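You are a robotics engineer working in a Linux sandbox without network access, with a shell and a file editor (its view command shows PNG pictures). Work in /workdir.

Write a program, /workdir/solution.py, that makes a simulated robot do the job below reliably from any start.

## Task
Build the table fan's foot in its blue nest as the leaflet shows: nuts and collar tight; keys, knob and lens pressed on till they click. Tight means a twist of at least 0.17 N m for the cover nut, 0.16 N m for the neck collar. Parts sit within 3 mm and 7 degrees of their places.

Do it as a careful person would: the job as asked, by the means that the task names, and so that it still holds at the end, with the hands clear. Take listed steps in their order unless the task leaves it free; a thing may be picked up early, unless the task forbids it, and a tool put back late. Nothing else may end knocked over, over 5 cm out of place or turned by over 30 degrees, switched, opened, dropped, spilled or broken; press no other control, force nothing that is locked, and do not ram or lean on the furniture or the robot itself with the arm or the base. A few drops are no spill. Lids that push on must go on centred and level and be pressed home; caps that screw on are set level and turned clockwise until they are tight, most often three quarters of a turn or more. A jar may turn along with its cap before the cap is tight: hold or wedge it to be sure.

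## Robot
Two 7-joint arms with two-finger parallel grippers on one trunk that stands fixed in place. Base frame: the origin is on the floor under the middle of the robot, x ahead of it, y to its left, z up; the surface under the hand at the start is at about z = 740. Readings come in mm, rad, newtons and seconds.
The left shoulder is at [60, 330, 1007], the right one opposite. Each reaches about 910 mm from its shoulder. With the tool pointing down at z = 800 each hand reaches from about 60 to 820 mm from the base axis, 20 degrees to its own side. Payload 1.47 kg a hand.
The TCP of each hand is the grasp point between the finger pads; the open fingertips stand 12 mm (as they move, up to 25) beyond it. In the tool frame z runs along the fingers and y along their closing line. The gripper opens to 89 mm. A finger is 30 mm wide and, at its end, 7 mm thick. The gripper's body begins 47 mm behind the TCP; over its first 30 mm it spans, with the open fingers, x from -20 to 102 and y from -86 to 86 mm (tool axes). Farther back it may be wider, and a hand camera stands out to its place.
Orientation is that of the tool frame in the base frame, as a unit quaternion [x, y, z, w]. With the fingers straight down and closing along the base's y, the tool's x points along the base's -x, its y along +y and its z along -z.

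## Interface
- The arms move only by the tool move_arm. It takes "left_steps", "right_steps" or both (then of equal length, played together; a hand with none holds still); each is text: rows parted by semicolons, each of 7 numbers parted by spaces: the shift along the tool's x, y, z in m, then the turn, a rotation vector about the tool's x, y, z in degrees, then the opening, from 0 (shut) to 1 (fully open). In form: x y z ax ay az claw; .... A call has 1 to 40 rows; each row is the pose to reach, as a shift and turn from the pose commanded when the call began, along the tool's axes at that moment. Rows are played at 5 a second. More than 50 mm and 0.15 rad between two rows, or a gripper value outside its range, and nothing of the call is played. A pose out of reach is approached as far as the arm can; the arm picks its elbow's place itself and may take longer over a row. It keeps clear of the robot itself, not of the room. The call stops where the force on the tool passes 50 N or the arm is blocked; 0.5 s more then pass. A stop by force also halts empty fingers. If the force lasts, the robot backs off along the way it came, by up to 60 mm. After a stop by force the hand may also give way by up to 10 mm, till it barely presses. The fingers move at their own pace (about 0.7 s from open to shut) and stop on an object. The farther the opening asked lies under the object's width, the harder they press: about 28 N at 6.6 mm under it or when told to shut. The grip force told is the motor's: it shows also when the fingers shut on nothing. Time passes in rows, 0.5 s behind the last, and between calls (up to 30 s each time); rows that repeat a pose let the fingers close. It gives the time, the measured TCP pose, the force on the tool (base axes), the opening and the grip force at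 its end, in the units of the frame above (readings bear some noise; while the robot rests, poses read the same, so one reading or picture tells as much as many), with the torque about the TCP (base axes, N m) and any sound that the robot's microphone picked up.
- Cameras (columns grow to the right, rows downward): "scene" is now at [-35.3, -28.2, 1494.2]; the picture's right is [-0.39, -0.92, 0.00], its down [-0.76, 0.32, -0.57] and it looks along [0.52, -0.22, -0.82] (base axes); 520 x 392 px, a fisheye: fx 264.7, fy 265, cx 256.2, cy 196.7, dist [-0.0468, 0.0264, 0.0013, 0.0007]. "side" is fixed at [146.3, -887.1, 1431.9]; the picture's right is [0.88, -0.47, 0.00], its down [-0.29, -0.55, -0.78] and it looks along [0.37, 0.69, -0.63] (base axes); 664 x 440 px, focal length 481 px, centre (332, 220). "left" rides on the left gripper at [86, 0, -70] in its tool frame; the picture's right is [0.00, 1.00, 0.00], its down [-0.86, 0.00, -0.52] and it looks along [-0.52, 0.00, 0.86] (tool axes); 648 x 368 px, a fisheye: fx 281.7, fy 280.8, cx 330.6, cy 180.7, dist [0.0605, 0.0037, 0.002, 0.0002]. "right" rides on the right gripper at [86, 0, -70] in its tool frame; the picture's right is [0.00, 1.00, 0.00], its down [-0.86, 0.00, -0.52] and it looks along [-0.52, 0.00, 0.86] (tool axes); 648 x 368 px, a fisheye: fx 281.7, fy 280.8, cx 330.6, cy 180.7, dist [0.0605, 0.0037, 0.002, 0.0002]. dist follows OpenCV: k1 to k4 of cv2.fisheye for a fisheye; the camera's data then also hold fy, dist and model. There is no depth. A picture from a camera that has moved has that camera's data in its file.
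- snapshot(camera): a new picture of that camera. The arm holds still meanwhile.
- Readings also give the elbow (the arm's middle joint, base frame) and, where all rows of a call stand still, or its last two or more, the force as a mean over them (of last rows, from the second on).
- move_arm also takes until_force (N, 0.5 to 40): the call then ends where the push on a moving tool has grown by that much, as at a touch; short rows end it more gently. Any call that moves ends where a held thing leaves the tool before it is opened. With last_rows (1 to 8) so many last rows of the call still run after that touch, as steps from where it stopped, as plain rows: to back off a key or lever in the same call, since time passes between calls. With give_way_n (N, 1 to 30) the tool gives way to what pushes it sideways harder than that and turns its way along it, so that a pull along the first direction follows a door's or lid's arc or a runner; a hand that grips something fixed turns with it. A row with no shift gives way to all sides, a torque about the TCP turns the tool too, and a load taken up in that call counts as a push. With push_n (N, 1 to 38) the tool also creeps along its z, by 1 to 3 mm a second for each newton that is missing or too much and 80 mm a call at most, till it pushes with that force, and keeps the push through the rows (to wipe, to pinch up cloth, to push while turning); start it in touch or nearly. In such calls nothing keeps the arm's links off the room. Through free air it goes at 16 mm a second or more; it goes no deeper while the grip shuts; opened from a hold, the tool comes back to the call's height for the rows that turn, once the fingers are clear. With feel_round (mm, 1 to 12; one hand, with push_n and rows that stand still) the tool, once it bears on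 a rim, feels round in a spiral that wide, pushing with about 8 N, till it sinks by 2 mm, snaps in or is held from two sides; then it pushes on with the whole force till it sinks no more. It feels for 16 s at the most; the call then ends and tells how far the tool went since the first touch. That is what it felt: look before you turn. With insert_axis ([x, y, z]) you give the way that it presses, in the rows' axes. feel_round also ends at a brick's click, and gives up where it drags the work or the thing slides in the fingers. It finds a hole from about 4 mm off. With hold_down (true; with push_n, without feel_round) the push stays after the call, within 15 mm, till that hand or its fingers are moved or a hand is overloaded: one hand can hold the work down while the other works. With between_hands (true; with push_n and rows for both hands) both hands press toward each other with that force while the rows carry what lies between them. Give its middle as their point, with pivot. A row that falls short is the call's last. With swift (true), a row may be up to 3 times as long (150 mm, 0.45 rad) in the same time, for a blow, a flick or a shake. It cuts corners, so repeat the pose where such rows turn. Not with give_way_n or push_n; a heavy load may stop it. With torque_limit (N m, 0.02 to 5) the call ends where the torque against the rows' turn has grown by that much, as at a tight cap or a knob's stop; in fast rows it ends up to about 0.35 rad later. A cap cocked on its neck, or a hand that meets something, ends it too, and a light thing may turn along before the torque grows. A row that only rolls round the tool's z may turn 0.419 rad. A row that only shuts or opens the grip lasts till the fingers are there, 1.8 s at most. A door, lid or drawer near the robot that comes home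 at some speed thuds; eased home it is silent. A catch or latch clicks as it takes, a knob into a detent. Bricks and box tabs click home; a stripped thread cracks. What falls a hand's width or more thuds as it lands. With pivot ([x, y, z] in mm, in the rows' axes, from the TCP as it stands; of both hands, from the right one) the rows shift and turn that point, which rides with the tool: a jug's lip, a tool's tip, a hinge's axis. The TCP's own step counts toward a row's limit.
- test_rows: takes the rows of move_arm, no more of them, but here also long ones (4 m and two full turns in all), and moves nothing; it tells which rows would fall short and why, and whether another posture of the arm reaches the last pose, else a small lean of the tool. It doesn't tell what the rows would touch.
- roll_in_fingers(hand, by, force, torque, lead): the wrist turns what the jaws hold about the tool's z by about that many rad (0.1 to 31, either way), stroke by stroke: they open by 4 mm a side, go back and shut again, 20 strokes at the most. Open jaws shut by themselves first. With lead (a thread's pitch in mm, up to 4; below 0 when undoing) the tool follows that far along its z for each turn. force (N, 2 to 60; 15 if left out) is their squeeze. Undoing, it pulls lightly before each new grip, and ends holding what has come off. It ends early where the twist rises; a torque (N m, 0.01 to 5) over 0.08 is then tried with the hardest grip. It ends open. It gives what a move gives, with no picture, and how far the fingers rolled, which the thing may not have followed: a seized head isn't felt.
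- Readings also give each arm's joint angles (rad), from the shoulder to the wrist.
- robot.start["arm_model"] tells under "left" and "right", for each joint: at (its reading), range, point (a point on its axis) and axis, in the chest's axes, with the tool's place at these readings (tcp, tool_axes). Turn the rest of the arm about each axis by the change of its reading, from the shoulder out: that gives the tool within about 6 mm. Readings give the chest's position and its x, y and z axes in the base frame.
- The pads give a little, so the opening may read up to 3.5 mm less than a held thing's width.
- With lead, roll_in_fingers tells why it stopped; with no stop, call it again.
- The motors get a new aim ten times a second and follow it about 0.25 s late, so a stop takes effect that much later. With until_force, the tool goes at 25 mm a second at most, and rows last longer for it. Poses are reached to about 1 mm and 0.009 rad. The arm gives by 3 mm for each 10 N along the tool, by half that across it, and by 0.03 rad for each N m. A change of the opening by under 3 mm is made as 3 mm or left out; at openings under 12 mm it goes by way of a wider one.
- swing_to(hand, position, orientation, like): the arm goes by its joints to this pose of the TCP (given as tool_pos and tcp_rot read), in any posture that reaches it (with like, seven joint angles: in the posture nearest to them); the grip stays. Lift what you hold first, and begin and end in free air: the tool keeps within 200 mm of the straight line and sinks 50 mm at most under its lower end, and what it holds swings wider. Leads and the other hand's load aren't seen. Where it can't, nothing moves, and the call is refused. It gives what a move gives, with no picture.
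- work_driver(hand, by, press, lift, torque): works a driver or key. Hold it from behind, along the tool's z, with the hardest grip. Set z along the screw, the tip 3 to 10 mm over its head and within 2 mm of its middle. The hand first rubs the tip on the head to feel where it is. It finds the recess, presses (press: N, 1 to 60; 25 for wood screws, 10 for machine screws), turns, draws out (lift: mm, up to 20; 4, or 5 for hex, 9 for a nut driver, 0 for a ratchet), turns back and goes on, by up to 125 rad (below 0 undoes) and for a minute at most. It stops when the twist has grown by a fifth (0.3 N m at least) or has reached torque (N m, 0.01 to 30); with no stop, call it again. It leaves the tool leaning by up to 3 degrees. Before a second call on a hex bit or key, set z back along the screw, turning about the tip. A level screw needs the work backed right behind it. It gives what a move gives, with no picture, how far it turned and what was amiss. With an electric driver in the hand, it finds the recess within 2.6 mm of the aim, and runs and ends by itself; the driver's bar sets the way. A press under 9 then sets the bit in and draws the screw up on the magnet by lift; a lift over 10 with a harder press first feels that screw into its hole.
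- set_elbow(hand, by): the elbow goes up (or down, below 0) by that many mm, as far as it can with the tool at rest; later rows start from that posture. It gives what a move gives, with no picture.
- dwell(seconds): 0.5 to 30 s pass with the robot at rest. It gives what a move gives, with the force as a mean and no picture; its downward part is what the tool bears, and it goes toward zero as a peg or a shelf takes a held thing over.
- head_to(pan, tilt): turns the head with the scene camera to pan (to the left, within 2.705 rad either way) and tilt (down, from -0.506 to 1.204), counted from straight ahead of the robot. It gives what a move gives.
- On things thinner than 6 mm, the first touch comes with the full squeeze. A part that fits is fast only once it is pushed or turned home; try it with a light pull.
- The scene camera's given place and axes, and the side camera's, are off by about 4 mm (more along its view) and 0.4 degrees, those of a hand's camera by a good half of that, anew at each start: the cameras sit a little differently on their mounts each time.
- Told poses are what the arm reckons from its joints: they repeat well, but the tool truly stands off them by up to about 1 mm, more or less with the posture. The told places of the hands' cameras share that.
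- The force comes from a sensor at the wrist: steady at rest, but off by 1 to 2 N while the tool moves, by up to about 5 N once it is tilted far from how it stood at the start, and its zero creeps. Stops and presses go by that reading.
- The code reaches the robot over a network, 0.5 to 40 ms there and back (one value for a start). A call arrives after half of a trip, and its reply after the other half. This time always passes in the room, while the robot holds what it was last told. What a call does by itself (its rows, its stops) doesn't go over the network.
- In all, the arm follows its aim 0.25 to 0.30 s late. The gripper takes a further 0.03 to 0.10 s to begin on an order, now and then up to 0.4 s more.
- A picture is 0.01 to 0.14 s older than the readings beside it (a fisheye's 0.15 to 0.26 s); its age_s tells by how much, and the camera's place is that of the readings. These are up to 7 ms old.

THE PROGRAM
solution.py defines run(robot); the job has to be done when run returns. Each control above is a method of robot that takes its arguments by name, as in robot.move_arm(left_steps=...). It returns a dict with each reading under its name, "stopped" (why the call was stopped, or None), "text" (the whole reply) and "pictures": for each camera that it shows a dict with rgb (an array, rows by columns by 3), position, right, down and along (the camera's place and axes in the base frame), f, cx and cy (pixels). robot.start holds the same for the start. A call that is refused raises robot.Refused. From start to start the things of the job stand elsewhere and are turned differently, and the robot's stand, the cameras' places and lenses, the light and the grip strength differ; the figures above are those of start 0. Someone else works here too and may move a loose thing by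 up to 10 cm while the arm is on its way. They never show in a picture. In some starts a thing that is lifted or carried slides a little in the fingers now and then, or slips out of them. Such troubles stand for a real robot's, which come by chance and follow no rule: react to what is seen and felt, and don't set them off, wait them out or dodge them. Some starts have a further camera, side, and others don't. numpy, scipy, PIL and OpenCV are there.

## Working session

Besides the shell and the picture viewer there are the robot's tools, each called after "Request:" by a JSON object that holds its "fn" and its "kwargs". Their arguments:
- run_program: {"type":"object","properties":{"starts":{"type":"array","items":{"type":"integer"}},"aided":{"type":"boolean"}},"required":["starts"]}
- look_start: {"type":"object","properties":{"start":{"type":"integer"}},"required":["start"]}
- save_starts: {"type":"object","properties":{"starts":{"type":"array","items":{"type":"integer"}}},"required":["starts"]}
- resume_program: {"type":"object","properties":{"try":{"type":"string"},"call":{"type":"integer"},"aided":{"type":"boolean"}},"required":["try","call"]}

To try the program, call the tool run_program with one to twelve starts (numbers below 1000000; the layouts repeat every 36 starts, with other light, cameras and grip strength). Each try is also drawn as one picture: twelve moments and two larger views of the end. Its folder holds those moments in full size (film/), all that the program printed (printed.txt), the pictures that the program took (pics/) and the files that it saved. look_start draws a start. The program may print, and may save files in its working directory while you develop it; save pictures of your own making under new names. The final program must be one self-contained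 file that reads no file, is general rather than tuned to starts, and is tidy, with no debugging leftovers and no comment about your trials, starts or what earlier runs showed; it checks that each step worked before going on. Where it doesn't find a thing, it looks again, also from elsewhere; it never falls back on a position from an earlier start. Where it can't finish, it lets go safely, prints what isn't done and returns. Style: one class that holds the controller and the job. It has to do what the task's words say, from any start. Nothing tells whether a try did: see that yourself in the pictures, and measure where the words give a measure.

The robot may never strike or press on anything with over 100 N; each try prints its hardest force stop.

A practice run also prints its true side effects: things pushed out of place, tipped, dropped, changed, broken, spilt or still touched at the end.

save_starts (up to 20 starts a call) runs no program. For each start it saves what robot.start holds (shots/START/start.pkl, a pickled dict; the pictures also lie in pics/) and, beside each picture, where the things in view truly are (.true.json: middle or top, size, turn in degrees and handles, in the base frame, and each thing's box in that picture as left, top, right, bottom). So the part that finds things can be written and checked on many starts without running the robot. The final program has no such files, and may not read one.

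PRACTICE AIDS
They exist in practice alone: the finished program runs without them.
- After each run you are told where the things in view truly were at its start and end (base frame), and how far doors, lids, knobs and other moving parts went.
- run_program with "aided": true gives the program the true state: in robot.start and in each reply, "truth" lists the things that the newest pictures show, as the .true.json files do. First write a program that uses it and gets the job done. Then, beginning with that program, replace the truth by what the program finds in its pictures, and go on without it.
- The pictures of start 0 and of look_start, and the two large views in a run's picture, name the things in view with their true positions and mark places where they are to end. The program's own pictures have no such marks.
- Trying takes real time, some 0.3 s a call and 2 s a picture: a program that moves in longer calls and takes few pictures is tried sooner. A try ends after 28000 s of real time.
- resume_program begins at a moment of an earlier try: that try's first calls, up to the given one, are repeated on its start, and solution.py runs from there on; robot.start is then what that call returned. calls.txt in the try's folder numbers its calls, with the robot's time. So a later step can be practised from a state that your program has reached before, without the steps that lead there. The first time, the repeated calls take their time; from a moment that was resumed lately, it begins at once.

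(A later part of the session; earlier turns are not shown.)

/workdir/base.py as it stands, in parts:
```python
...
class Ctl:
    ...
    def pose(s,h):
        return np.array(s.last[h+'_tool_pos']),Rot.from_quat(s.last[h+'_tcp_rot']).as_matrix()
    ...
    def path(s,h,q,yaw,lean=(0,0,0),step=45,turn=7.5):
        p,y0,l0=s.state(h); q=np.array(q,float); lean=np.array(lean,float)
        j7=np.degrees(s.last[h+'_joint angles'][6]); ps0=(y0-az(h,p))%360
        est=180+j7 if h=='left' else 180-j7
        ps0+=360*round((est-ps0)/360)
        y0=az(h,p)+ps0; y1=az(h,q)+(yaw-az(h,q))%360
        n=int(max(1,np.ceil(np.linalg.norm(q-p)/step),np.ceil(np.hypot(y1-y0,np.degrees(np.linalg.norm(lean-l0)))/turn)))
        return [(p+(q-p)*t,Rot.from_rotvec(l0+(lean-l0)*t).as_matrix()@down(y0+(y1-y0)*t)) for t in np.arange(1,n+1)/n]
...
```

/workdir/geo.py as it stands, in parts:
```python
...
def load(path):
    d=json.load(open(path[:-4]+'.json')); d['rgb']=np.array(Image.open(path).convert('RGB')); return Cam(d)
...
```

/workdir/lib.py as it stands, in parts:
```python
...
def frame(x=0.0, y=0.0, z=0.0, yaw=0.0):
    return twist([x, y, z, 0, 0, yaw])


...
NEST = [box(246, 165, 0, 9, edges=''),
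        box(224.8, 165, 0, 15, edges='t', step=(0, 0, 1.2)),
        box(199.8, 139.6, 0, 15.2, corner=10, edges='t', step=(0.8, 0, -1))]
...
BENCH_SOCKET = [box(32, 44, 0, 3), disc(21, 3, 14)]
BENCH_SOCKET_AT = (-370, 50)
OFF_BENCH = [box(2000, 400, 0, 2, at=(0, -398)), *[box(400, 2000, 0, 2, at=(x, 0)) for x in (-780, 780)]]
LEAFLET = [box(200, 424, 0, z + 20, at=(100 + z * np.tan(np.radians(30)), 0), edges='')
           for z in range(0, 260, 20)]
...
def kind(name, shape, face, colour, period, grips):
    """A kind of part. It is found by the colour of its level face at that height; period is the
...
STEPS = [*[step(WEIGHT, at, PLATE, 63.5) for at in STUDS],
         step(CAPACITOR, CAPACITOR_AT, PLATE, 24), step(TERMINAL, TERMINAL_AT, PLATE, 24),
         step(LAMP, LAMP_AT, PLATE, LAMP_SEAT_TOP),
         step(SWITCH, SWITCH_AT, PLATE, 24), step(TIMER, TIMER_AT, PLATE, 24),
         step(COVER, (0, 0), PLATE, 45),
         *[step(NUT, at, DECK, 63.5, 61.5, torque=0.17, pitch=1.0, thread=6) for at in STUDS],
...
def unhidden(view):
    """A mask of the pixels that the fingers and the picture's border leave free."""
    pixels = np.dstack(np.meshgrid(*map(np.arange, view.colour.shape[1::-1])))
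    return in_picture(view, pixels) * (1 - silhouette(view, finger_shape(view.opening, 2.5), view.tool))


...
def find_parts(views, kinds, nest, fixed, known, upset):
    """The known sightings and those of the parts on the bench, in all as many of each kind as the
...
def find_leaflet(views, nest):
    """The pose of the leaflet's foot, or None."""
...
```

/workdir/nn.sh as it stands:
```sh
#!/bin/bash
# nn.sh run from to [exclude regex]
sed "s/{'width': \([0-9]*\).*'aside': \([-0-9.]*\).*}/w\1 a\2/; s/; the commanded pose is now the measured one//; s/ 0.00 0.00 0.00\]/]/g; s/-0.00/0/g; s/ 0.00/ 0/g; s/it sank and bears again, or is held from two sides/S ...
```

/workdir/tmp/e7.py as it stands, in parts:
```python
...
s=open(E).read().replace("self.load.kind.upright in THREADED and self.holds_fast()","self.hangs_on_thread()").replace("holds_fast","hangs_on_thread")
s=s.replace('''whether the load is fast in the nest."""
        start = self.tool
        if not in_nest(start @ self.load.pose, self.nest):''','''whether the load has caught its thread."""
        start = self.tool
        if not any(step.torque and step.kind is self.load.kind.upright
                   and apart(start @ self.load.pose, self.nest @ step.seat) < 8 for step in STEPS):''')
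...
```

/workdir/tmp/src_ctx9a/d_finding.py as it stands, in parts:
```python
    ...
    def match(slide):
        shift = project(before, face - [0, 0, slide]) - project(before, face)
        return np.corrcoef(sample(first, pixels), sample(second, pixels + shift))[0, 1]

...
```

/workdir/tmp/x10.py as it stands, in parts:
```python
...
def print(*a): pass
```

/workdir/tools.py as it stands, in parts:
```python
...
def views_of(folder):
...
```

View /workdir/tmp/a.png

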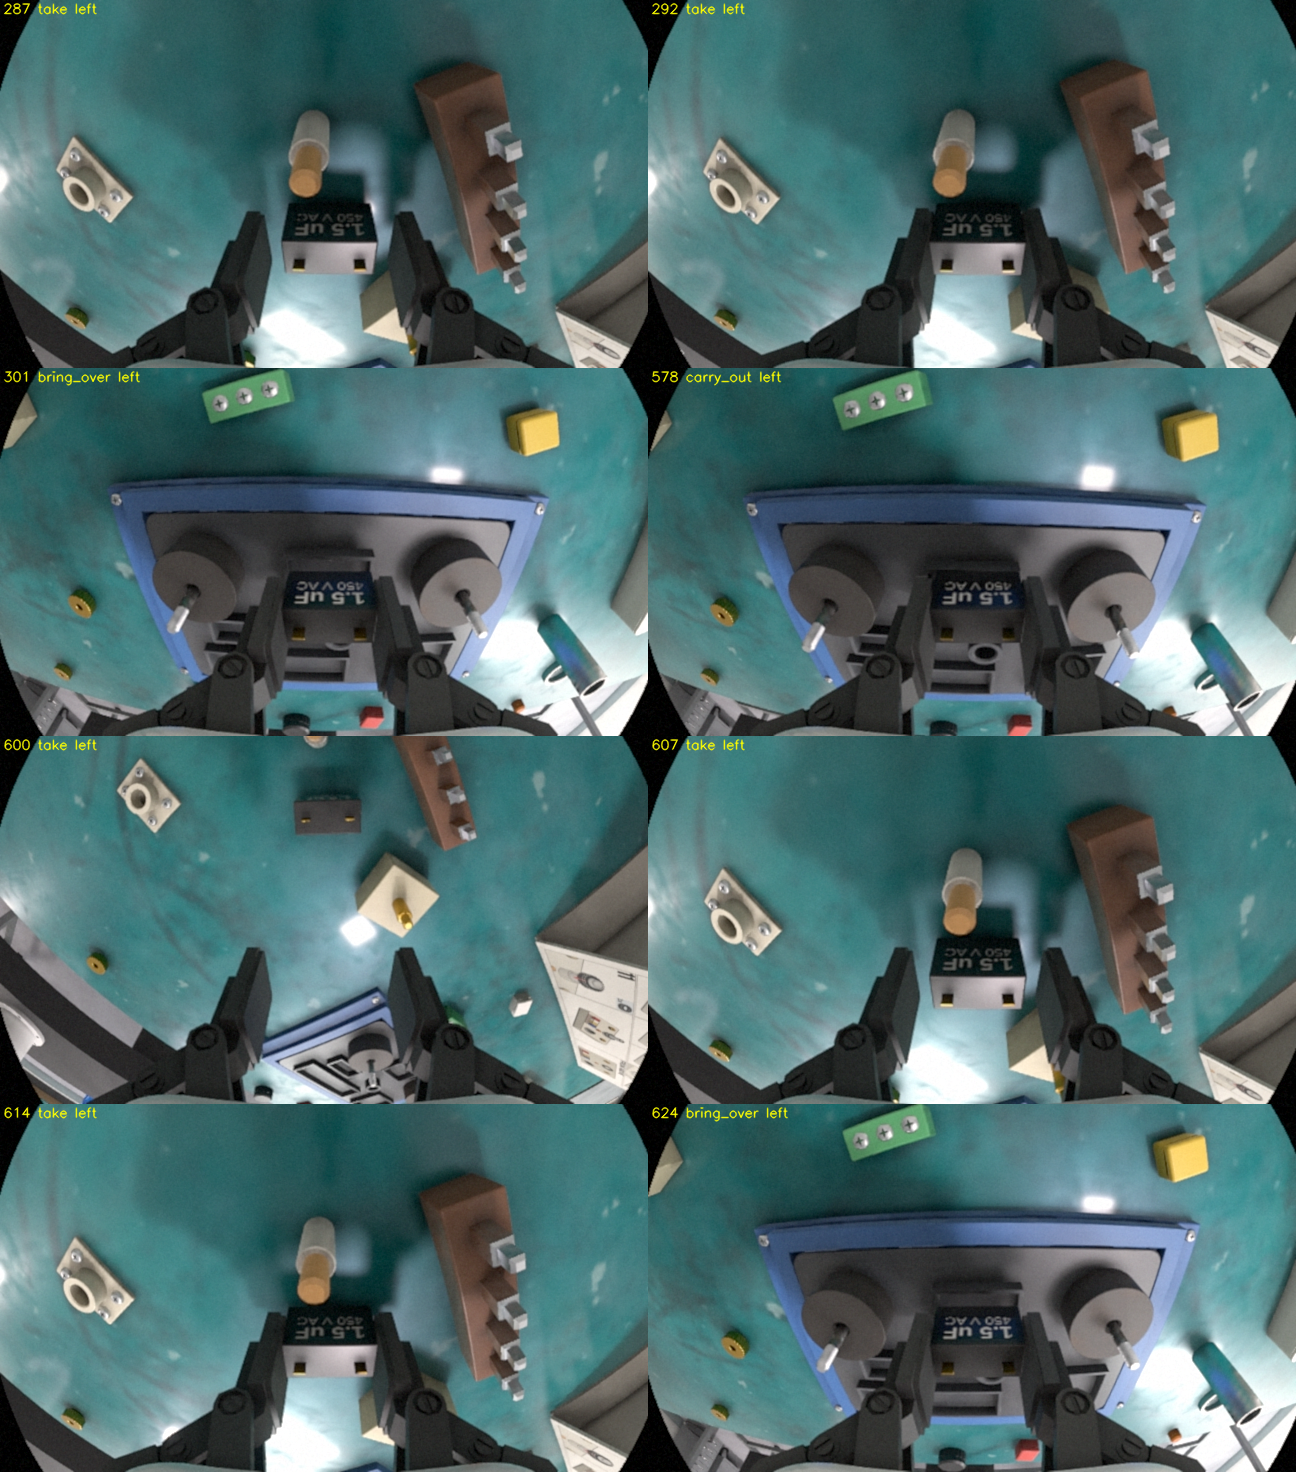

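```bash
cd /workdir && cat > tmp/c2.py <<'EOF'
import sys,glob,re,collections
import numpy as np
S=collections.defaultdict(list)
for pre in sys.argv[1:]:
  for d in sorted(glob.glob(f'/workdir/runs/{pre}*')):
    cur=None
    for l in open(d+'/notes.txt'):
        m=re.match(r'\s*([\d.]+) #\d+ ([a-z ]+) (left|right) \{.*\} (\S+) (True|False)',l)
        if m:
            cur=None
            if m[5]=='True':
                n=m[2].split()[-1]
                cur=dict(run=d[-3:],tried=0,yaw=None,low=0,last=None); S[n].append(cur)
        elif cur is not None:
            if ' tried ' in l: cur['tried']+=1
            if ' lowered ' in l:
                cur['low']+=1; cur['last']=[float(x) for x in re.findall(r'\[(.*?)\]',l)[0].split()]
            if ' gripped ' in l and 'TROUBLE' not in l: cur['g']=[float(x) for x in re.findall(r'\[(.*?)\]',l)[0].split()]; cur['yaw']=cur['g'][5]
for n,v in S.items():
    v=[c for c in v if c['low']]
    print(n,len(v),'tried',sorted(c['tried'] for c in v if c['tried']))
    g=np.array([c['g'] for c in v]); L=np.array([c['last'] for c in v])
    print('    grip mean',g.mean(0)[[0,1,5]].round(2),'sd',g.std(0)[[0,1,5]].round(2),' last mean',L.mean(0)[:3].round(2),'sd',L.std(0)[:3].round(2), 'corr', np.corrcoef(g[:,1],L[:,1])[0,1].round(2))
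EOF
python3 tmp/c2.py 035 037; ./nn.sh 037_start139 700 760 "" 150;  ./nn.sh 037_start141 900 1060 "" 150; ./nn.sh 037_start135 1445 1560 "" 150; grep -n "def measure" -A8 src/*.py
```

```text
weight 48 tried []
    grip mean [-0.13 -0.29  0.  ] sd [0.27 0.2  0.  ]  last mean [-0.37  0.06 -0.07] sd [0.63 0.32 0.48] corr -0.22
capacitor 25 tried [1, 7, 10, 37]
    grip mean [ 0.02 -0.2  -0.13] sd [0.2  0.44 0.56]  last mean [-0.24 -0.02 -0.25] sd [0.72 0.44 1.24] corr 0.13
block 24 tried [2, 6, 10]
    grip mean [-0.01 -0.17 -0.24] sd [0.28 0.25 0.6 ]  last mean [-0.41 -0.14  0.38] sd [0.61 0.42 0.94] corr 0.24
lamp 24 tried []
    grip mean [-0.8  0.1  0. ] sd [0.32 0.51 0.  ]  last mean [-0.73 -0.15 -0.3 ] sd [0.6  0.42 0.58] corr -0.85
switch 38 tried [5, 7, 13]
    grip mean [-0.18 -0.17 -0.02] sd [0.24 0.18 0.23]  last mean [-0.41  0.11 -0.01] sd [0.53 0.39 0.67] corr -0.52
key 96 tried [1, 1, 1, 1, 1, 1, 2, 2, 2, 2, 2, 2, 2, 7, 7, 10, 10, 10, 11, 12, 22]
    grip mean [-0.06  0.   -0.05] sd [0.36 0.   0.43]  last mean [-0.27  0.02 -1.2 ] sd [0.74 0.4  0.6 ] corr 0.01
timer 24 tried [1]
    grip mean [-0.19 -0.22 -0.03] sd [0.24 0.21 0.33]  last mean [-0.49 -0.13  0.56] sd [0.43 0.43 0.44] corr -0.18
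cover 24 tried [1]
    grip mean [ 0.07 -0.   -0.  ] sd [0.25 0.27 0.18]  last mean [-0.08 -0.07  0.37] sd [0.37 0.35 0.46] corr 0.57
nut 55 tried []
    grip mean [-0.15 -0.18  0.  ] sd [0.25 0.18 0.  ]  last mean [-0.   -0.05 -5.77] sd [0.33 0.27 1.39] corr -0.16
ring 24 tried [3, 7]
    grip mean [-0.02 -0.23  0.  ] sd [0.3  0.22 0.  ]  last mean [ 0.28  0.   -0.22] sd [0.36 0.45 0.4 ] corr 0.15
lens 24 tried [2]
    grip mean [-0.27 -0.06  0.  ] sd [0.25 0.21 0.  ]  last mean [ 0.32  0.03 -1.85] sd [0.47 0.35 0.35] corr -0.16
knob 25 tried [4, 20, 37]
    grip mean [ 0.16 -0.09  0.  ] sd [0.44 0.27 0.  ]  last mean [ 0.16 -0.04 -1.5 ] sd [0.46 0.53 2.07] corr -0.09
tube 24 tried [3, 5]
    grip mean [-0.08 -0.18  0.  ] sd [0.29 0.36 0.  ]  last mean [ 0.16  0.15 -0.16] sd [0.47 0.45 0.35] corr -0.52
collar 27 tried [1, 1, 2, 5, 7, 20, 37, 37, 46]
    grip mean [-0.02 -0.21  0.  ] sd [0.23 0.2  0.  ]  last mean [ 0.23  0.14 -4.59] sd [0.72 0.41 1.62] corr -0.23
 700.1 #466   nest [0.02 0.21 0.29 0.12 0.03 -0.06] 0.56
 703.1 #468   seen [-0.74 0.07 0.70 0 0 -0.02] 0.91 0.85
 710.2 #472   astride [0.20 0.04 0 0 0 0.02] 0.86 [0.16 0.04 0.07 0 0 0.01] 0.88
 712.2 #474   gripped 33.90 [-0.04 0.25 0 0 0 0.06] 0.84 [0.41 0.25 0.24 0.13 -0.09 0.06]
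 720.6 #480   slide -0.25 33.90
 732.0 #485   lowered [0.32 -0.17 0.41 0 0 -0.38] [0.30 0.51 -1.70]
 738.5 #492   inspected [0.67 -0.18 -0.18 0 0 0.40] 0.84
 738.5 #492 nut left w23 a0 0 True [459.5 -25.19 739.6] 10.03
 739.9 #493     >> right hand out of reach, approached as far as the arm can: row 1 (row 1: joint 4 at its end (1 is at the shoulder); short by 11.0 m
 739.9 #493 TROUBLE the arm was stopped: out of reach
 739.9 #494 nut left w23 a0 0 True [459.5 -25.19 739.6] 10.03
 741.9 #495     >> right hand out of reach, approached as far as the arm can: row 3 (row 3: the arm is stretched; short by 30.0 mm and 0.0 rad)
 753.5 #499   seen [-0.38 -0.61 0] 0.84 0.79
 901.4 #595   slide 0.25 33.90
 911.7 #599   lowered [-0.54 -0.11 1.16 0 0 0.12] [0.41 1.30 -1.80]
 918.2 #606   inspected [-0.23 0.06 -0.94 0 0 -0.25] 0.82
 918.2 #606 nut left w23 a0 0 True [642.0 407.5 739.7] 11.00
 926.3 #610   seen [-0.31 -0.48 0] 0.83 0.77
 933.5 #614   astride [-0.11 -0.29 0] 0.73 [-0.02 -0.11 0.05] 0.75
 936.6 #617   gripped 22.00 [-0.83 -0.23 0] 0.68 [-0.73 -0.23 0.63 0.12 0.10 0]
 945.9 #623   slide -0.25 22.00
 945.9 #623   nest [0.35 -0.26 0.09 0.07 0 0.21] 0.85
 950.0 #626   lowered [0.28 0.36 -7.31 -0.03 -0.11 0.23] [-0.45 0.03 0.20]
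 955.7 #628   pulled 4.10 [-0.61 -0.35 -0.10]
 955.7 #628 TROUBLE the thread of the nut did not catch
 957.2 #630   pulled 3.60 [-0.79 -0.23 -0.30]
 971.1 #635   set down [641.2 407.1 739.3 0 0.46 9.87]
 975.9 #638 nut left w23 a0 0 True [641.2 407.1 739.7 0 0 9.87] 11.00
 978.0 #640   seen [-0.03 0.59 0 0 0 -9.87] 0.84 0.77
 985.1 #644   astride [-0.22 -0.16 0] 0.73 [0.01 -0.08 0.19] 0.77
 986.9 #646   gripped 21.30 [0.03 -0.03 0] 0.61 [0.54 -0.03 0.07 -0.13 -0.22 0]
 994.6 #652   slide -0.25 21.30
 994.6 #652   nest [0.81 -0.85 0.14 0.07 0.02 0.32] 0.83
1001.3 #657   lowered [0.28 -0.49 -5.39 0 0 -0.05] [0.34 -0.42 -1.00]
1006.9 #659   pulled 0 [-3.28 -2.71 0.22]
1458.8 #741   seen [-0.35 0.81 0] 0.35 0.19
1458.8 #741   seen [-0.38 0.82 0] 0.36 0.19
1458.8 #741   seen [-0.34 0.81 0] 0.35 0.19
1458.8 #741 TROUBLE the knob is not where it was
1470.9 #748   examined -3 [288.4 -225.3 740.2] [0.00 0 1.00] 0.18 0.36 0
1470.9 #748 knob right w28 a0 0 True [288.4 -225.3 740.2] 6.00
1494.4 #750   seen [-0.33 1.58 0] 0.34 0.18
1494.4 #750   seen [-0.34 1.56 0] 0.34 0.18
1494.4 #750   seen [-0.31 1.58 0] 0.35 0.18
1494.4 #750 TROUBLE the knob is not where it was
1506.5 #757   examined -3 [288.6 -225.4 740.2] [0.00 0 1.00] 0.19 0.39 0
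1506.5 #757 knob right w28 a0 0 True [288.6 -225.4 740.2] 6.78
1529.7 #759   seen [-0.70 -0.32 0] 0.52 0.28
1536.7 #763   astride [-0.10 0.76 0] 0.27 [-0.05 0.15 0] 0.37
1541.0 #767   gripped 27.50 [-0.13 0.10 0] 0.30 [-0.20 0.10 -0.49 0.13 -0.09 0]
1549.2 #773   slide -0.25 27.50
1549.2 #773   nest [0.07 -0.21 -0.01 -0.03 0.10 -0.06] 0.85
1557.0 #778   lowered [0.40 0.28 -0.50 -0.34 -0.03 0.11] [0.31 -0.05 -0.20]
1558.5 #779   press 8.00 831.20 [-0.19 0.09 -5.70] False
src/c_vision.py:129:def measure(views, part, pose, shift, rise, searches, others=()):
src/c_vision.py-130-    """Fits a part that rests level, and may be off by about so much sideways and in height."""
src/c_vision.py-131-    slack = shift, shift, rise, 0, 0, 2 * shift * bool(part.period)
src/c_vision.py-132-    return fit(views, part.form, pose, slack, searches, others, lie=part.lie)
```

```bash
cd /workdir && python3 tmp/show.py 037_start135 1455 1545 2 10; cat src/c_vision.py; grep -n "def sighting" -B22 -A22 src/d_finding.py
```

```text
# -------------------------------------------------------------------------------------- pictures

def make_view(picture, tool=None, opening=FULL_OPENING):
    """A picture with its camera; for a hand's camera also the tool's pose and its fingers."""
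    u, _, v = np.linalg.svd(np.array([picture['right'], picture['down'], picture['along']]).T)
    pose = np.eye(4)
    pose[:3, :3], pose[:3, 3] = u @ v, picture['position']
    colour = cv2.GaussianBlur(picture['rgb'].astype(np.float32), (0, 0), 0.7)
    return Record(colour=colour, tones=tones_of(colour), pose=pose, tool=tool, opening=opening,
                  focal=np.array([picture['f'], picture['fy']]),
                  centre=np.array([picture['cx'], picture['cy']]), dist=np.array(picture['dist']))


def tones_of(colour):
    """The logarithms of brightness, redness and blueness, with the teal bench as light meter."""
    red, green, blue = cv2.split(colour)
    bench = (green > 1.5 * red) & (np.abs(blue - green) < 0.2 * green) & (green > 30)
    gain = 110 / np.median(colour[bench], 0)[[1, 1, 2]] if bench.sum() > 2000 else 1
    red, green, blue = cv2.split(np.log(colour * gain + 2))
    return np.dstack([np.maximum(np.maximum(red, green), blue), red - green, blue - green])


def likeness(tones, colour):
    """One where the tones lie in the colour's ranges, falling to zero just outside them."""
    beyond = np.maximum(colour[0] - tones, tones - colour[1]).max(-1)
    return np.clip(1 - beyond / 0.12, 0, 1).astype(np.float32)


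def remounted(view, mount):
    return Record(**{**vars(view), 'pose': view.pose @ mount})


def project(view, points):
    q = (points - view.pose[:3, 3]) @ view.pose[:3, :3]
    radius = np.hypot(q[..., 0], q[..., 1]) + 1e-9
    angle = np.arctan2(radius, q[..., 2])
    bent = angle * np.polyval([*view.dist[::-1], 1], angle * angle)
    return q[..., :2] * (bent / radius)[..., None] * view.focal + view.centre


def in_picture(view, pixels):
    rows, columns = view.colour.shape[:2]
    last = rows - (3 if view.tool is None else 32)
    return ((pixels[..., 1] > 2) & (pixels[..., 1] < last)
            & (np.linalg.norm(pixels - view.centre, axis=-1) < 0.46 * columns))


def sample(image, pixels):
    pixels = pixels.astype(np.float32)
    return cv2.remap(image, pixels[..., 0], pixels[..., 1], cv2.INTER_LINEAR)


def level_grid(middle, half, z, gap):
    """Points of a level plane; the columns run along x and the rows along y."""
    x, y = (m + np.arange(-int(h / gap), int(h / gap) + 1) * gap for m, h in zip(middle, half))
    return np.dstack([*np.meshgrid(x, y), np.full((len(y), len(x)), z)])


def find_edges(view, pixels, normals, steps, reach):
    """Along each normal, the offset and the strength of the best edge within reach."""
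    along = np.arange(-reach - 1, reach + 1.01, 0.5)
    lines = pixels[:, None] + along[:, None] * normals[:, None]
    beside = (normals[:, ::-1] * [-1.2, 1.2])[:, None]
    profile = sum(sample(view.colour, lines + k * beside) for k in (-1, 0, 1)) / 3
    change = profile[:, 2:] - profile[:, :-2]
    slope = np.where(steps.any(1)[:, None], np.maximum((change * steps[:, None]).sum(2), 0),
                     np.linalg.norm(change, axis=2))
    before, here, after = slope[:, :-2], slope[:, 1:-1], slope[:, 2:]
    peaks = here * ((here > before) & (here >= after))
    best = np.arange(len(pixels)), (peaks * np.exp(-2 * (along[2:-2] / reach) ** 2)).argmax(1)
    bend = np.minimum(before[best] - 2 * here[best] + after[best], -1e-6)
    shift = np.clip(0.25 * (before[best] - after[best]) / bend, -0.25, 0.25)
    return along[2:-2][best[1]] + shift, peaks[best]


def fit(views, shape, pose, slack, searches, others=(), mount_slack=(0,) * 6, gap=1.5, lie=np.eye(4)):
    """Moves a shape, and the camera on its mount, till the shape's edges lie on those in the views.

    slack and mount_slack tell how far each of the six freedoms is likely to be off, searches how
    many pixels wide each round looks, others what may hide the shape and lie how it lies in the
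    pose. The result's match is the share of the edge points that found an edge at their place; its
    proof sums what speaks for the shape and against it, most of all the edges of known colour step.
    """
    slack = np.array([*slack, *mount_slack], float)
    free = np.flatnonzero(slack)
    move = np.zeros(12)
    seen = []
    for view in views:
        eye = view.pose[:3, 3]
        rows = edges_of(shape, carry(inverse(pose @ lie), eye), gap)
        rows = rows[in_picture(view, project(view, carry(pose @ lie, rows[:, :3])))]
        things = [(shape, pose @ lie), (finger_shape(view.opening, 0.8), view.tool), *others]
        rows = rows[in_sight(carry(pose @ lie, rows[:, :3]), eye, things)]
        if len(rows):
            seen.append((view, rows))
    if not seen:
        return Record(pose=pose, move=move[:6], mount=np.eye(4), match=0.0, proof=0.0)

    def pixels_at(move, nudge=0.0):
        placed, mount = pose @ twist(move[:6]) @ lie, twist(move[6:])
        return [project(remounted(view, mount), carry(placed, rows[:, :3] + nudge * rows[:, 3:6]))
                for view, rows in seen]

    for reach in (*searches, 2):
        pixels, normals, offsets, weights = pixels_at(move), [], [], []
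        for (view, rows), here, ahead in zip(seen, pixels, pixels_at(move, 0.1)):
            way = ahead - here
            normals.append(way[:, ::-1] * [1, -1] / (np.linalg.norm(way, axis=1)[:, None] + 1e-9))
            offset, strength = find_edges(view, here, normals[-1], rows[:, 6:], reach)
            offsets.append(offset)
            weights.append(np.clip((strength - 1.5) / 8, 0, 1))
        pixels, normals = np.vstack(pixels), np.vstack(normals)
        offsets, weights = np.hstack(offsets), np.hstack(weights)
        slopes = np.array([((np.vstack(pixels_at(move + 0.01 * np.eye(12)[k])) - pixels)
                            * normals).sum(1) / 0.01 for k in free]).T
        step = np.zeros(len(free))
        for scale in (0.8, 0.5, 0.3, 0.2, 0.2):
            trust = weights / (1 + ((offsets - slopes @ step) / (scale * reach)) ** 2)
            step = np.linalg.solve(slopes.T @ (slopes * trust[:, None]) + np.diag(slack[free] ** -2),
                                   slopes.T @ (trust * offsets) - move[free] / slack[free] ** 2)
        move[free] += step
    on_edge = np.sqrt(weights) * np.exp(-((offsets - slopes @ step) / 1.0) ** 2)
    marked = np.hstack([rows[:, 6:].any(1) for _, rows in seen])
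    return Record(pose=pose @ twist(move[:6]), move=move[:6], mount=twist(move[6:]),
                  match=on_edge.mean(), proof=np.where(marked, 6 * (on_edge - 0.35), on_edge - 0.45).sum())


def measure(views, part, pose, shift, rise, searches, others=()):
    """Fits a part that rests level, and may be off by about so much sideways and in height."""
    slack = shift, shift, rise, 0, 0, 2 * shift * bool(part.period)
    return fit(views, part.form, pose, slack, searches, others, lie=part.lie)
88-    shares = []
89-    for points in (carry(pose, top[face]), carry(pose, foot[margin])):
90-        seen = []
91-        for view in views:
92-            pixels = project(view, points)[None]
93-            free = (sample(view.mask, pixels)[0] > 0.5) & in_sight(points, view.pose[:3, 3],
94-                                                                   [(part.shape, pose)])
95-            seen += list(likeness(sample(view.tones, pixels)[0, free], part.colour))
96-        shares.append(sum(seen) / max(len(seen), len(points) / 3))
97-    return shares
98-
99-
100-def best_views(views, pose, count=4):
101-    """The views that see this place best."""
102-    def rank(view):
103-        hidden = sample(view.mask, project(view, pose[None, None, :3, 3]))[0, 0] < 0.5
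104-        return apart(view.pose, pose) + 1000 * hidden
105-
106-    views = sorted(views, key=rank)[:count]
107-    return [view for view in views if rank(view) < max(290, rank(views[0]) + 1)]
108-
109-
110:def sighting(views, part, pose):
111-    """The part as measured near a pose on the bench, scored from zero to one."""
112-    views = best_views(views, pose)
113-    result = max((measure(views, part, pose, 4, 0, searches) for searches in ((5, 3, 2.5), (12, 9, 6, 4, 2.5))),
114-                 key=lambda result: result.match)
115-    face, ground = colour_shares(views, part, result.pose)
116-    return Record(kind=part, pose=result.pose, sure=True, match=result.match, score=result.match * (face - ground))
117-
118-
119-def candidates(views, part, middle, half, level, fixed, count):
120-    """Sightings at the places in an area where the part may stand on that level, the best first."""
121-    gap = 1.0 if max(half) < 100 and part.radius < 60 else 1.5 if part.radius < 60 else 3.0
122-    grid = level_grid(middle, np.add(half, part.radius), level + part.face, gap)
123-    image = colour_map(views, part.colour, grid)
124-    for shape, pose in fixed:
125-        image[within(shape, carry(inverse(pose), grid * [1, 1, 0] + [0, 0, level + 1]))] = 0
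126-    turns = int(np.radians(part.period) * part.radius / (2 * gap)) + 1
127-    templates = {}
128-    for yaw in np.arange(turns) * part.period / turns:
129-        _, face, margin = face_and_margin(part, part.face, gap, yaw)
130-        templates[yaw] = face / face.sum() - margin / margin.sum()
131-    found = [sighting(views, part, at_height(peak, level) @ frame(yaw=turn))
132-             for _, peak in template_peaks(image, grid, templates, count, part.radius + 5)
```

View /workdir/tmp/a.png

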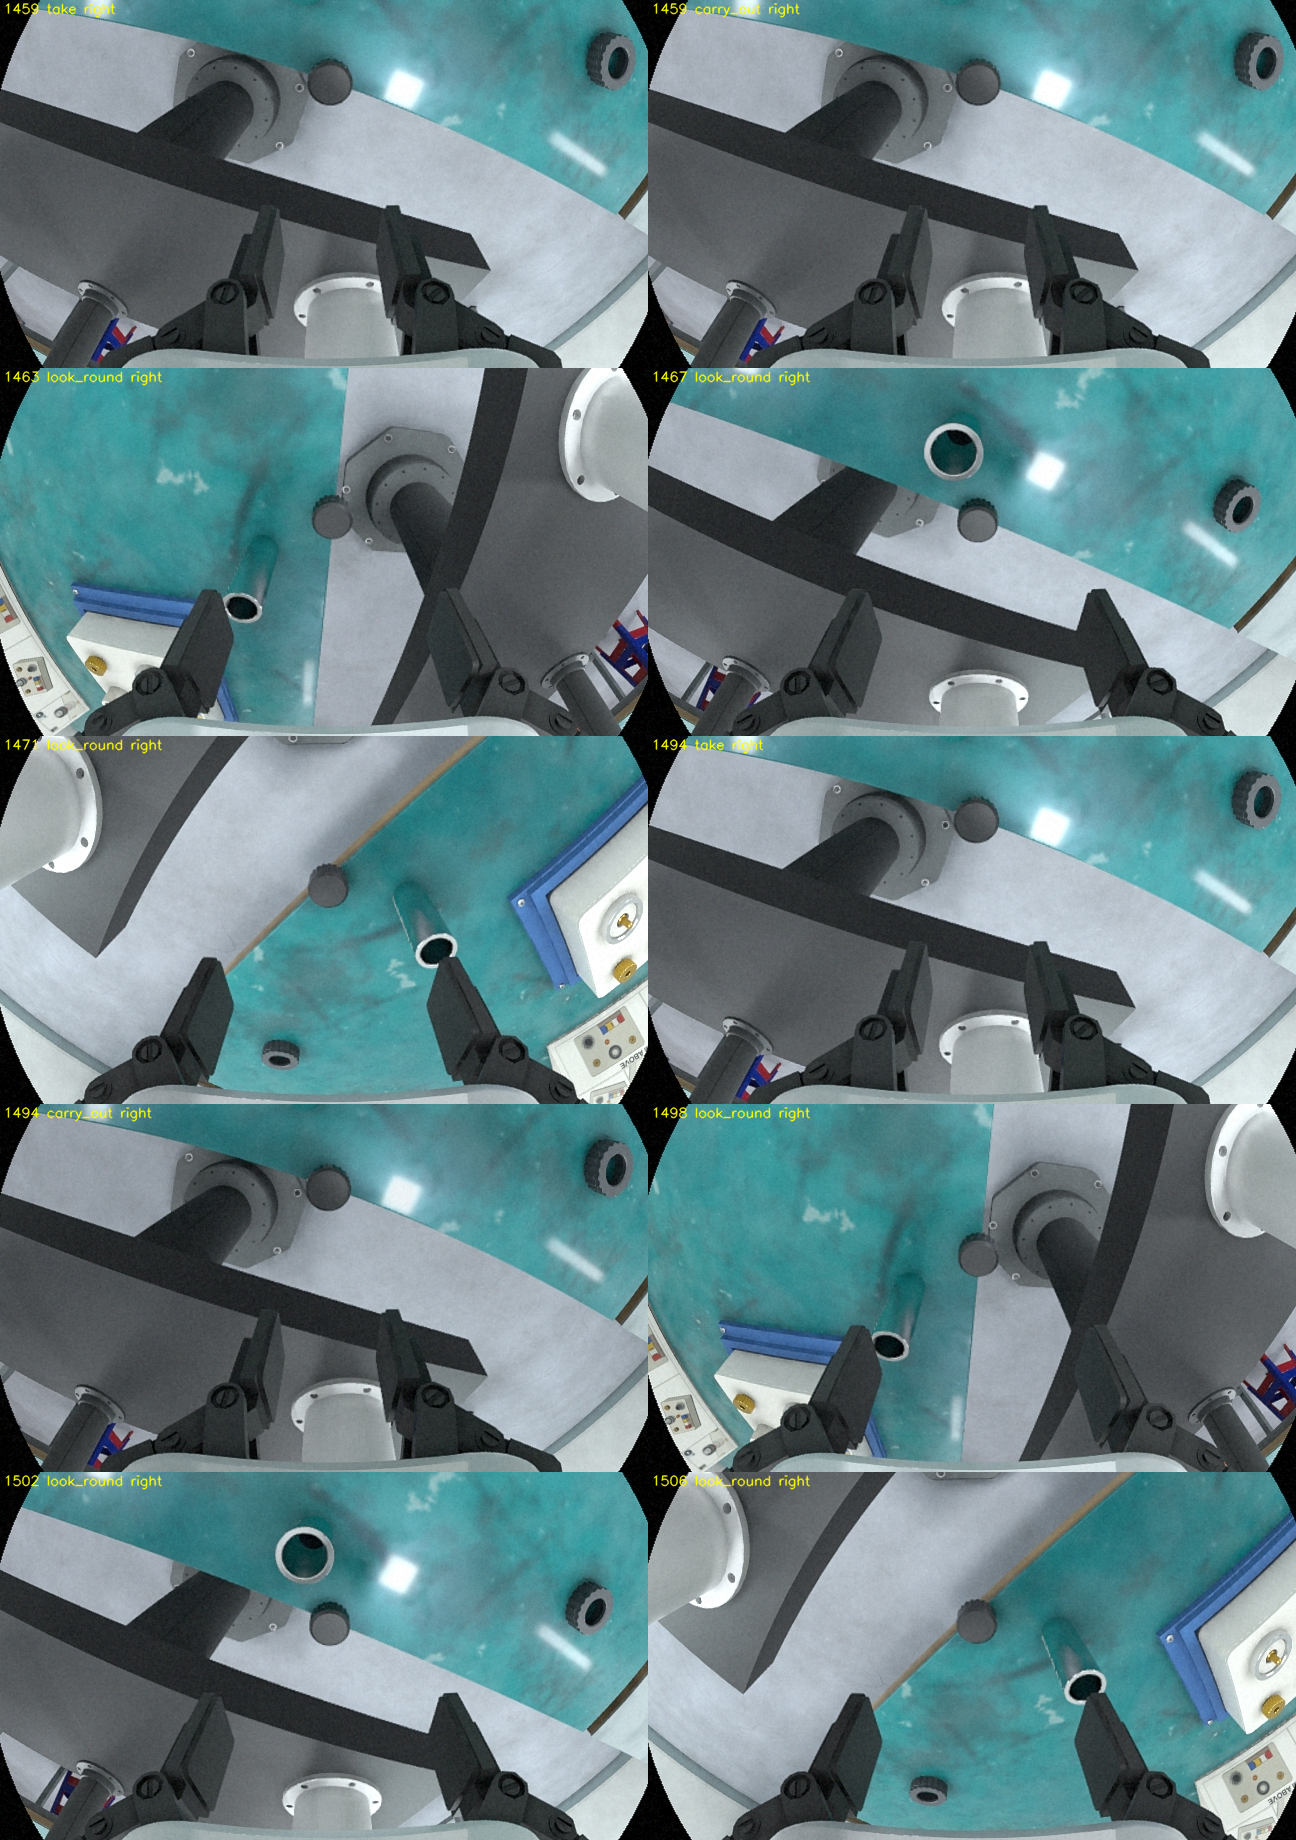

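```bash
cd /workdir && python3 - <<'EOF'
import json,glob,pickle,numpy as np
for f in glob.glob('shots/27/pics/*.true.json'):
    d=json.load(open(f))
    L=d if isinstance(d,list) else d.get('things',d)
    for t in L:
        if 'knob' in str(t.get('name','')): print(f,str(t)[:200])
D=pickle.load(open('runs/037_start135/log.pkl','rb'))
last=None
for e in D['log']:
    k=[p[:3,3].round(0).tolist() for n,p in e['loose'] if n=='knob']
    if k!=last: print(e['time'],k); last=k
EOF
grep -h -A2 " knob " runs/*_start27/notes.txt | cut -c1-150 | head; sed -n 1,87p src/d_finding.py | grep -n "LEAST_SCORE\|def " ; sed -n 133,200p src/d_finding.py; grep -n "LEAST_SCORE\|OFF_BENCH\|^BENCH" src/*.py
```

```text
13.9 []
1458.8 [[289.0, -225.0, 740.0]]
1462.9 []
1494.4 [[288.0, -225.0, 740.0]]
1498.5 []
1529.7 [[289.0, -225.0, 740.0]]
1536.7 [[288.0, -226.0, 740.0]]
1541.0 []
4506.2 #3403 knob right {'width': 28, 'tips': 5, 'heading': 0, 'at': (0, 0), 'aside': 0, 'fits': True} 0 True [286.0 -224.1 739.7 0.00 0.00 0.00] 6.83
4510.1 #3405   seen [2.32 -0.55 0.50 0.00 0.00 0.00] 0.28 0.15
4510.1 #3405   seen [2.25 -0.47 0.50 0.00 0.00 0.00] 0.28 0.15
4510.1 #3405 TROUBLE the knob is not where it was
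4539.3 #3434 knob left {'width': 28, 'tips': 5, 'heading': 0, 'at': (0, 0), 'aside': 0, 'fits': True} 0 True [286.7 -223.0 739.7 0.00 0.00 0.00] 7.23
4546.5 #3436   seen [-0.93 -2.85 0.00 0.00 0.00 0.00] 0.37 0.17
4546.5 #3436   seen [-0.95 -2.85 0.00 0.00 0.00 0.00] 0.37 0.17
--
4546.5 #3436 TROUBLE the knob is not where it was
4577.7 #3465 knob right {'width': 28, 'tips': 5, 'heading': 0, 'at': (0, 0), 'aside': 0, 'fits': True} 0 True [286.6 -225.2 740.2 0.00 0.00 0.00] 7.33
5:LEAST_SCORE = 0.2
9:def silhouette(view, shape, pose):
19:def unhidden(view):
25:def slide_between(before, after, part, pose):
35:    def match(slide):
43:def colour_map(views, colour, grid):
58:def template_peaks(image, grid, templates, count, spacing):
74:def face_and_margin(part, z, gap, yaw=0.0):
83:def colour_shares(views, part, pose):
             for turn in ((0, 180) if part.period == 360 else (0,))]
    return sorted(found, key=lambda item: -item.score)


def top_of(item):
    return item.pose[2, 3] + item.kind.height


def overlap(a, b):
    """Whether two sightings claim the same room."""
    return any(side_distance(one.kind.shape[0], carry(inverse(one.pose), other.pose[:3, 3])) < 3
               for one, other in ((a, b), (b, a)))


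def find_parts(views, kinds, nest, fixed, known, upset):
    """The known sightings and those of the parts on the bench, in all as many of each kind as the
    list names. Parts of the upset kind may lie in any posture."""
    wanted = Counter(part.name for part in kinds) - Counter(item.kind.name for item in known)
    sightings = []
    for part in {part.name: part for part in kinds}.values():
        count = 3 + 2 * wanted[part.name] if part.radius < 60 else 1
        for posture in part.postures if part is upset else [part]:
            sightings += candidates(views, posture, nest[:2, 3] + [55, 0], (270, 560), nest[2, 3], fixed, count)
    found = list(known)
    for item in sorted(sightings, key=lambda item: -item.score):
        if item.score > LEAST_SCORE and wanted[item.kind.name] and not any(overlap(item, other) for other in found):
            found.append(item)
            wanted[item.kind.name] -= 1
    return found


def in_nest(pose, nest, margin=0):
    return side_distance(NEST[0], carry(inverse(nest), pose[:3, 3])) < margin


def find_on_seat(views, step, seat, others):
    """The sighting of the step's part if it sits in its place or is caught just above it."""
    part, entry = step.kind, step.entry - step.seat[2, 3]
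    result = max((fit(views, part.details, frame(z=z) @ seat, (1, 1, 3, 0, 0, 3), (6, 4, 2.5), others, gap=1)
                  for z in np.arange(0, entry + 4, 4)), key=lambda result: result.proof)
    if result.match > 0.42 and colour_shares(views, part, result.pose)[0] > 0.5:
        return Record(kind=part, pose=result.pose, sure=True, score=result.match)
    return None


def recognise(views, last, nest, fixed, others):
    """The sighting of a part on the bench near its last one, in whichever posture, or None."""
    part = last.kind.upright
    seen = [item for posture in part.postures
            for item in candidates(views, posture, last.pose[:2, 3], (130, 130), nest[2, 3], fixed, 3)
            if item.score > 0.05 and not in_nest(item.pose, nest) and not any(overlap(item, other) for other in others)]
    best = max(seen, key=lambda item: item.score - apart(item.pose, last.pose) / 1000, default=None)
    if best is None or best.score < 0.1 + apart(best.pose, last.pose) / 1000:
        return None

    def proof(item):
        result = fit(views, part.details, item.pose, (1, 1, 0.5, 0, 0, 3), (3, 2), gap=1, lie=item.kind.lie)
        return result.proof - np.linalg.norm((item.pose @ item.kind.lie - last.pose @ last.kind.lie)[:3, 3])

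    return max((item for item in seen if overlap(item, best)), key=proof)


def hunt(views, part, near, things):
    """The sighting of a part that lies at any tilt among the things near a pose, or None. Its form
    is fitted from many random poses, the most where its colour shows, and the best fits are varied."""
    middle, tumbles = frame(z=part.face / 2), part is not COVER
    core = 0.7 * carry(inverse(middle), corners_of(part.details[0]))
    likenesses = [likeness(view.tones, part.postures[-1].colour) * view.mask for view in views]
src/b_models.py:98:BENCH = [box(2000, 2000, -200, 0)]
src/b_models.py:99:BENCH_SOCKET = [box(32, 44, 0, 3), disc(21, 3, 14)]
src/b_models.py:100:BENCH_SOCKET_AT = (-370, 50)
src/b_models.py:101:OFF_BENCH = [box(2000, 400, 0, 2, at=(0, -398)), *[box(400, 2000, 0, 2, at=(x, 0)) for x in (-780, 780)]]
src/d_finding.py:5:LEAST_SCORE = 0.2
src/d_finding.py:158:        if item.score > LEAST_SCORE and wanted[item.kind.name] and not any(overlap(item, other) for other in found):
src/e_job.py:246:        return [(NEST, self.nest), (OFF_BENCH, self.nest), (LEAFLET, self.leaflet),
src/e_job.py:371:            if ((seen.score > LEAST_SCORE or seen.match > 0.45 and apart(seen.pose, item.pose) < 4)
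```

```bash
cd /workdir && cat tools.py | head -60; nproc; cat > tmp/s1.py <<'EOF'
import sys,glob; sys.path.insert(0,'/workdir')
from tools import *
import lib
from lib import *
from multiprocessing import Pool
def job(d):
    try:
        V,D=views_of(d)
    except Exception as e: return d,str(e)
    V=[v for v in V if 'sweep' in v.where][:12]
    nest=V[-1].nest
    for v in V: v.mask=unhidden(v)
    leaf=find_leaflet(V,nest)
    fixed=[(NEST, nest), (OFF_BENCH, nest), (LEAFLET, leaf),(BENCH_SOCKET, nest @ frame(*BENCH_SOCKET_AT, yaw=90))]
    F=find_parts(V,[s.kind for s in STEPS],nest,fixed,[],None)
    F=sorted(F,key=lambda i:i.score)
    return d[-12:],len(F),[(i.kind.name,round(i.score,2),i.pose[:2,3].round().tolist()) for i in F[:2]]
if __name__=='__main__':
    ds=sorted(sum((glob.glob('/workdir/runs/'+p+'*') for p in sys.argv[1:]),[]))
    with Pool(6) as p:
        for r in p.imap(job,ds): print(*r)
EOF
OMP_NUM_THREADS=1 timeout 560 python3 tmp/s1.py 034 035 037
```

```text
import json,glob,pickle,numpy as np,cv2
from PIL import Image
def truth(s):
    out=[]
    for f in glob.glob(f'/workdir/shots/{s}/pics/*.true.json'):
        for t in json.load(open(f))['things']:
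            if not any(t['name']==o['name'] and t['centre']==o['centre'] for o in out): out.append(t)
    return sorted(out,key=lambda t:t['name'])
def sheet(ims,cols,out='/workdir/tmp/a.png',labels=None):
    ims=[np.array(m) for m in ims]; h=max(m.shape[0] for m in ims); w=max(m.shape[1] for m in ims)
    W=np.zeros((h*((len(ims)+cols-1)//cols),w*cols,3),np.uint8)
    for i,m in enumerate(ims):
        if m.ndim==2: m=np.dstack([m]*3)
        m=np.ascontiguousarray(m.clip(0,255).astype(np.uint8))
        if labels: cv2.putText(m,str(labels[i]),(3,13),0,.45,(255,255,0),1,cv2.LINE_AA)
        W[h*(i//cols):h*(i//cols)+m.shape[0],w*(i%cols):w*(i%cols)+m.shape[1]]=m
    Image.fromarray(W).save(out)
def pics(run): return [f for f in sorted(glob.glob(f'/workdir/runs/{run}*/pics/*.png')) if '/000_' not in f]
def gam(m,g=.6): return (255*(np.asarray(m)/255.)**g).astype(np.uint8)
def views_of(folder):
    import lib
    D=pickle.load(open(f'{folder}/log.pkl','rb'))
    P=[f for f in sorted(glob.glob(f'{folder}/pics/*.png'),key=lambda f:int(f.split('/')[-1].split('_')[0])) if '/000_' not in f and ('left' in f or 'right' in f)]
    out=[]
    for f,m in zip(P,D['log']):
        rgb=np.array(Image.open(f).convert('RGB'))
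        c=cv2.GaussianBlur(rgb.astype(np.float32),(0,0),0.7); v=lib.Record(**{**m,"rgb":rgb,"file":f,"colour":c,"tones":lib.tones_of(c)})
        if 'calibrate' in m['where']: v=lib.remounted(v,D['mount'][m['hand']])
        out.append(v)
    return out,D
SURVEYS={int(f.split('start')[-1]):f for f in glob.glob('/workdir/runs/00[89]_start*')}
def crop(v,pose,shape=None,r=40,zoom=4,g=.7,zc=10):
    import lib
    c=lib.project(v,lib.carry(pose,[0,0,zc])); x0,y0=int(c[0]-r),int(c[1]-r)
    m=cv2.warpAffine(gam(v.rgb,g),np.array([[zoom,0,-x0*zoom+0.],[0,zoom,-y0*zoom]]),(2*r*zoom,2*r*zoom),flags=cv2.INTER_CUBIC)
    if shape is not None:
        eye=v.pose[:3,3]; rows=lib.edges_of(shape,lib.carry(lib.inverse(pose),eye),2.5); P=lib.carry(pose,rows[:,:3]); P=P[lib.in_sight(P,eye,[(shape,pose),(lib.finger_shape(v.opening,.8),v.tool)])]
        for q in (lib.project(v,P)-[x0,y0])*zoom: cv2.circle(m,(int(round(q[0])),int(round(q[1]))),1,(255,0,0),-1)
    return m
def kinds():
    import lib
    return {k.name:k for k in [lib.WEIGHT,lib.CAPACITOR,lib.TERMINAL,lib.LAMP,lib.SWITCH,lib.TIMER,lib.COVER,lib.NUT,*lib.KEYS,lib.RING,lib.LENS,lib.KNOB,lib.TUBE,lib.COLLAR]}
def looks(pattern='*'):
    return [l for f in sorted(glob.glob(f'/workdir/tmp/looks_{pattern}.pkl')) for l in pickle.load(open(f,'rb'))]
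def look_views(l):
    import lib
    out=[]
    for m in l['views']:
        rgb=cv2.imdecode(m['png'],1); c=cv2.GaussianBlur(rgb.astype(np.float32),(0,0),0.7)
        v=lib.Record(**m,rgb=rgb,colour=c,tones=lib.tones_of(c)); v.mask=lib.unhidden(v); out.append(v)
    return out
2
```

```bash
cd /workdir && pkill -f tmp/s1.py; sed -i 's/Pool(6)/Pool(2)/; s/^import lib$/import lib; cv2.setNumThreads(0)/' tmp/s1.py; (OMP_NUM_THREADS=1 timeout 500 python3 -u tmp/s1.py 037 035 > tmp/s1.out 2>&1); cat tmp/s1.out | sed 's/np.float..//g'
```

```text
035_start120 19 [('switch', (0.29), [750.0, 44.0]), ('lamp', (0.52), [436.0, 283.0])]
035_start121 19 [('lens', (0.36), [487.0, -233.0]), ('capacitor', (0.48), [719.0, 283.0])]
035_start122 19 [('trim ring', (0.44), [489.0, -122.0]), ('knob', (0.58), [631.0, -81.0])]
035_start123 19 [('lens', (0.44), [466.0, 114.0]), ('knob', (0.45), [569.0, -243.0])]
035_start124 19 [('knob', (0.39), [523.0, -216.0]), ('trim ring', (0.41), [451.0, -285.0])]
035_start125 19 [('tube', (0.44), [584.0, -449.0]), ('terminal block', (0.52), [729.0, 334.0])]
035_start126 19 [('knob', (0.42), [495.0, -289.0]), ('white key', (0.47), [494.0, 146.0])]
035_start127 19 [('trim ring', (0.31), [499.0, -488.0]), ('capacitor', (0.51), [656.0, -217.0])]
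035_start128 19 [('lamp', (0.47), [439.0, 310.0]), ('trim ring', (0.51), [669.0, -140.0])]
035_start129 19 [('knob', (0.34), [407.0, -498.0]), ('trim ring', (0.4), [397.0, -326.0])]
035_start130 19 [('capacitor', (0.39), [478.0, -25.0]), ('terminal block', (0.46), [591.0, 384.0])]
035_start131 19 [('knob', (0.55), [598.0, -265.0]), ('terminal block', (0.61), [512.0, 399.0])]
037_start132 19 [('collar', (0.51), [513.0, -405.0]), ('lens', (0.51), [461.0, -125.0])]
037_start133 19 [('lens', (0.22), [446.0, -312.0]), ('cover', (0.58), [563.0, -329.0])]
037_start134 19 [('trim ring', (0.44), [407.0, -478.0]), ('knob', (0.49), [445.0, -323.0])]
037_start135 18 [('trim ring', (0.42), [498.0, -458.0]), ('capacitor', (0.48), [347.0, 69.0])]
037_start136 19 [('tube', (0.54), [485.0, -302.0]), ('knob', (0.62), [457.0, -92.0])]
037_start137 19 [('lamp', (0.53), [531.0, 351.0]), ('terminal block', (0.56), [398.0, 446.0])]
037_start138 19 [('trim ring', (0.36), [477.0, -308.0]), ('capacitor', (0.51), [878.0, 205.0])]
037_start139 19 [('knob', (0.45), [586.0, -357.0]), ('capacitor', (0.59), [719.0, 382.0])]
037_start140 19 [('lens', (0.45), [363.0, -21.0]), ('lamp', (0.47), [441.0, 263.0])]
037_start141 19 [('collar', (0.53), [488.0, -52.0]), ('trim ring', (0.56), [453.0, -365.0])]
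037_start142 19 [('capacitor', (0.5), [714.0, 530.0]), ('knob', (0.61), [715.0, 21.0])]
037_start143 19 [('terminal block', (0.52), [652.0, 241.0]), ('knob', (0.58), [502.0, -185.0])]
```

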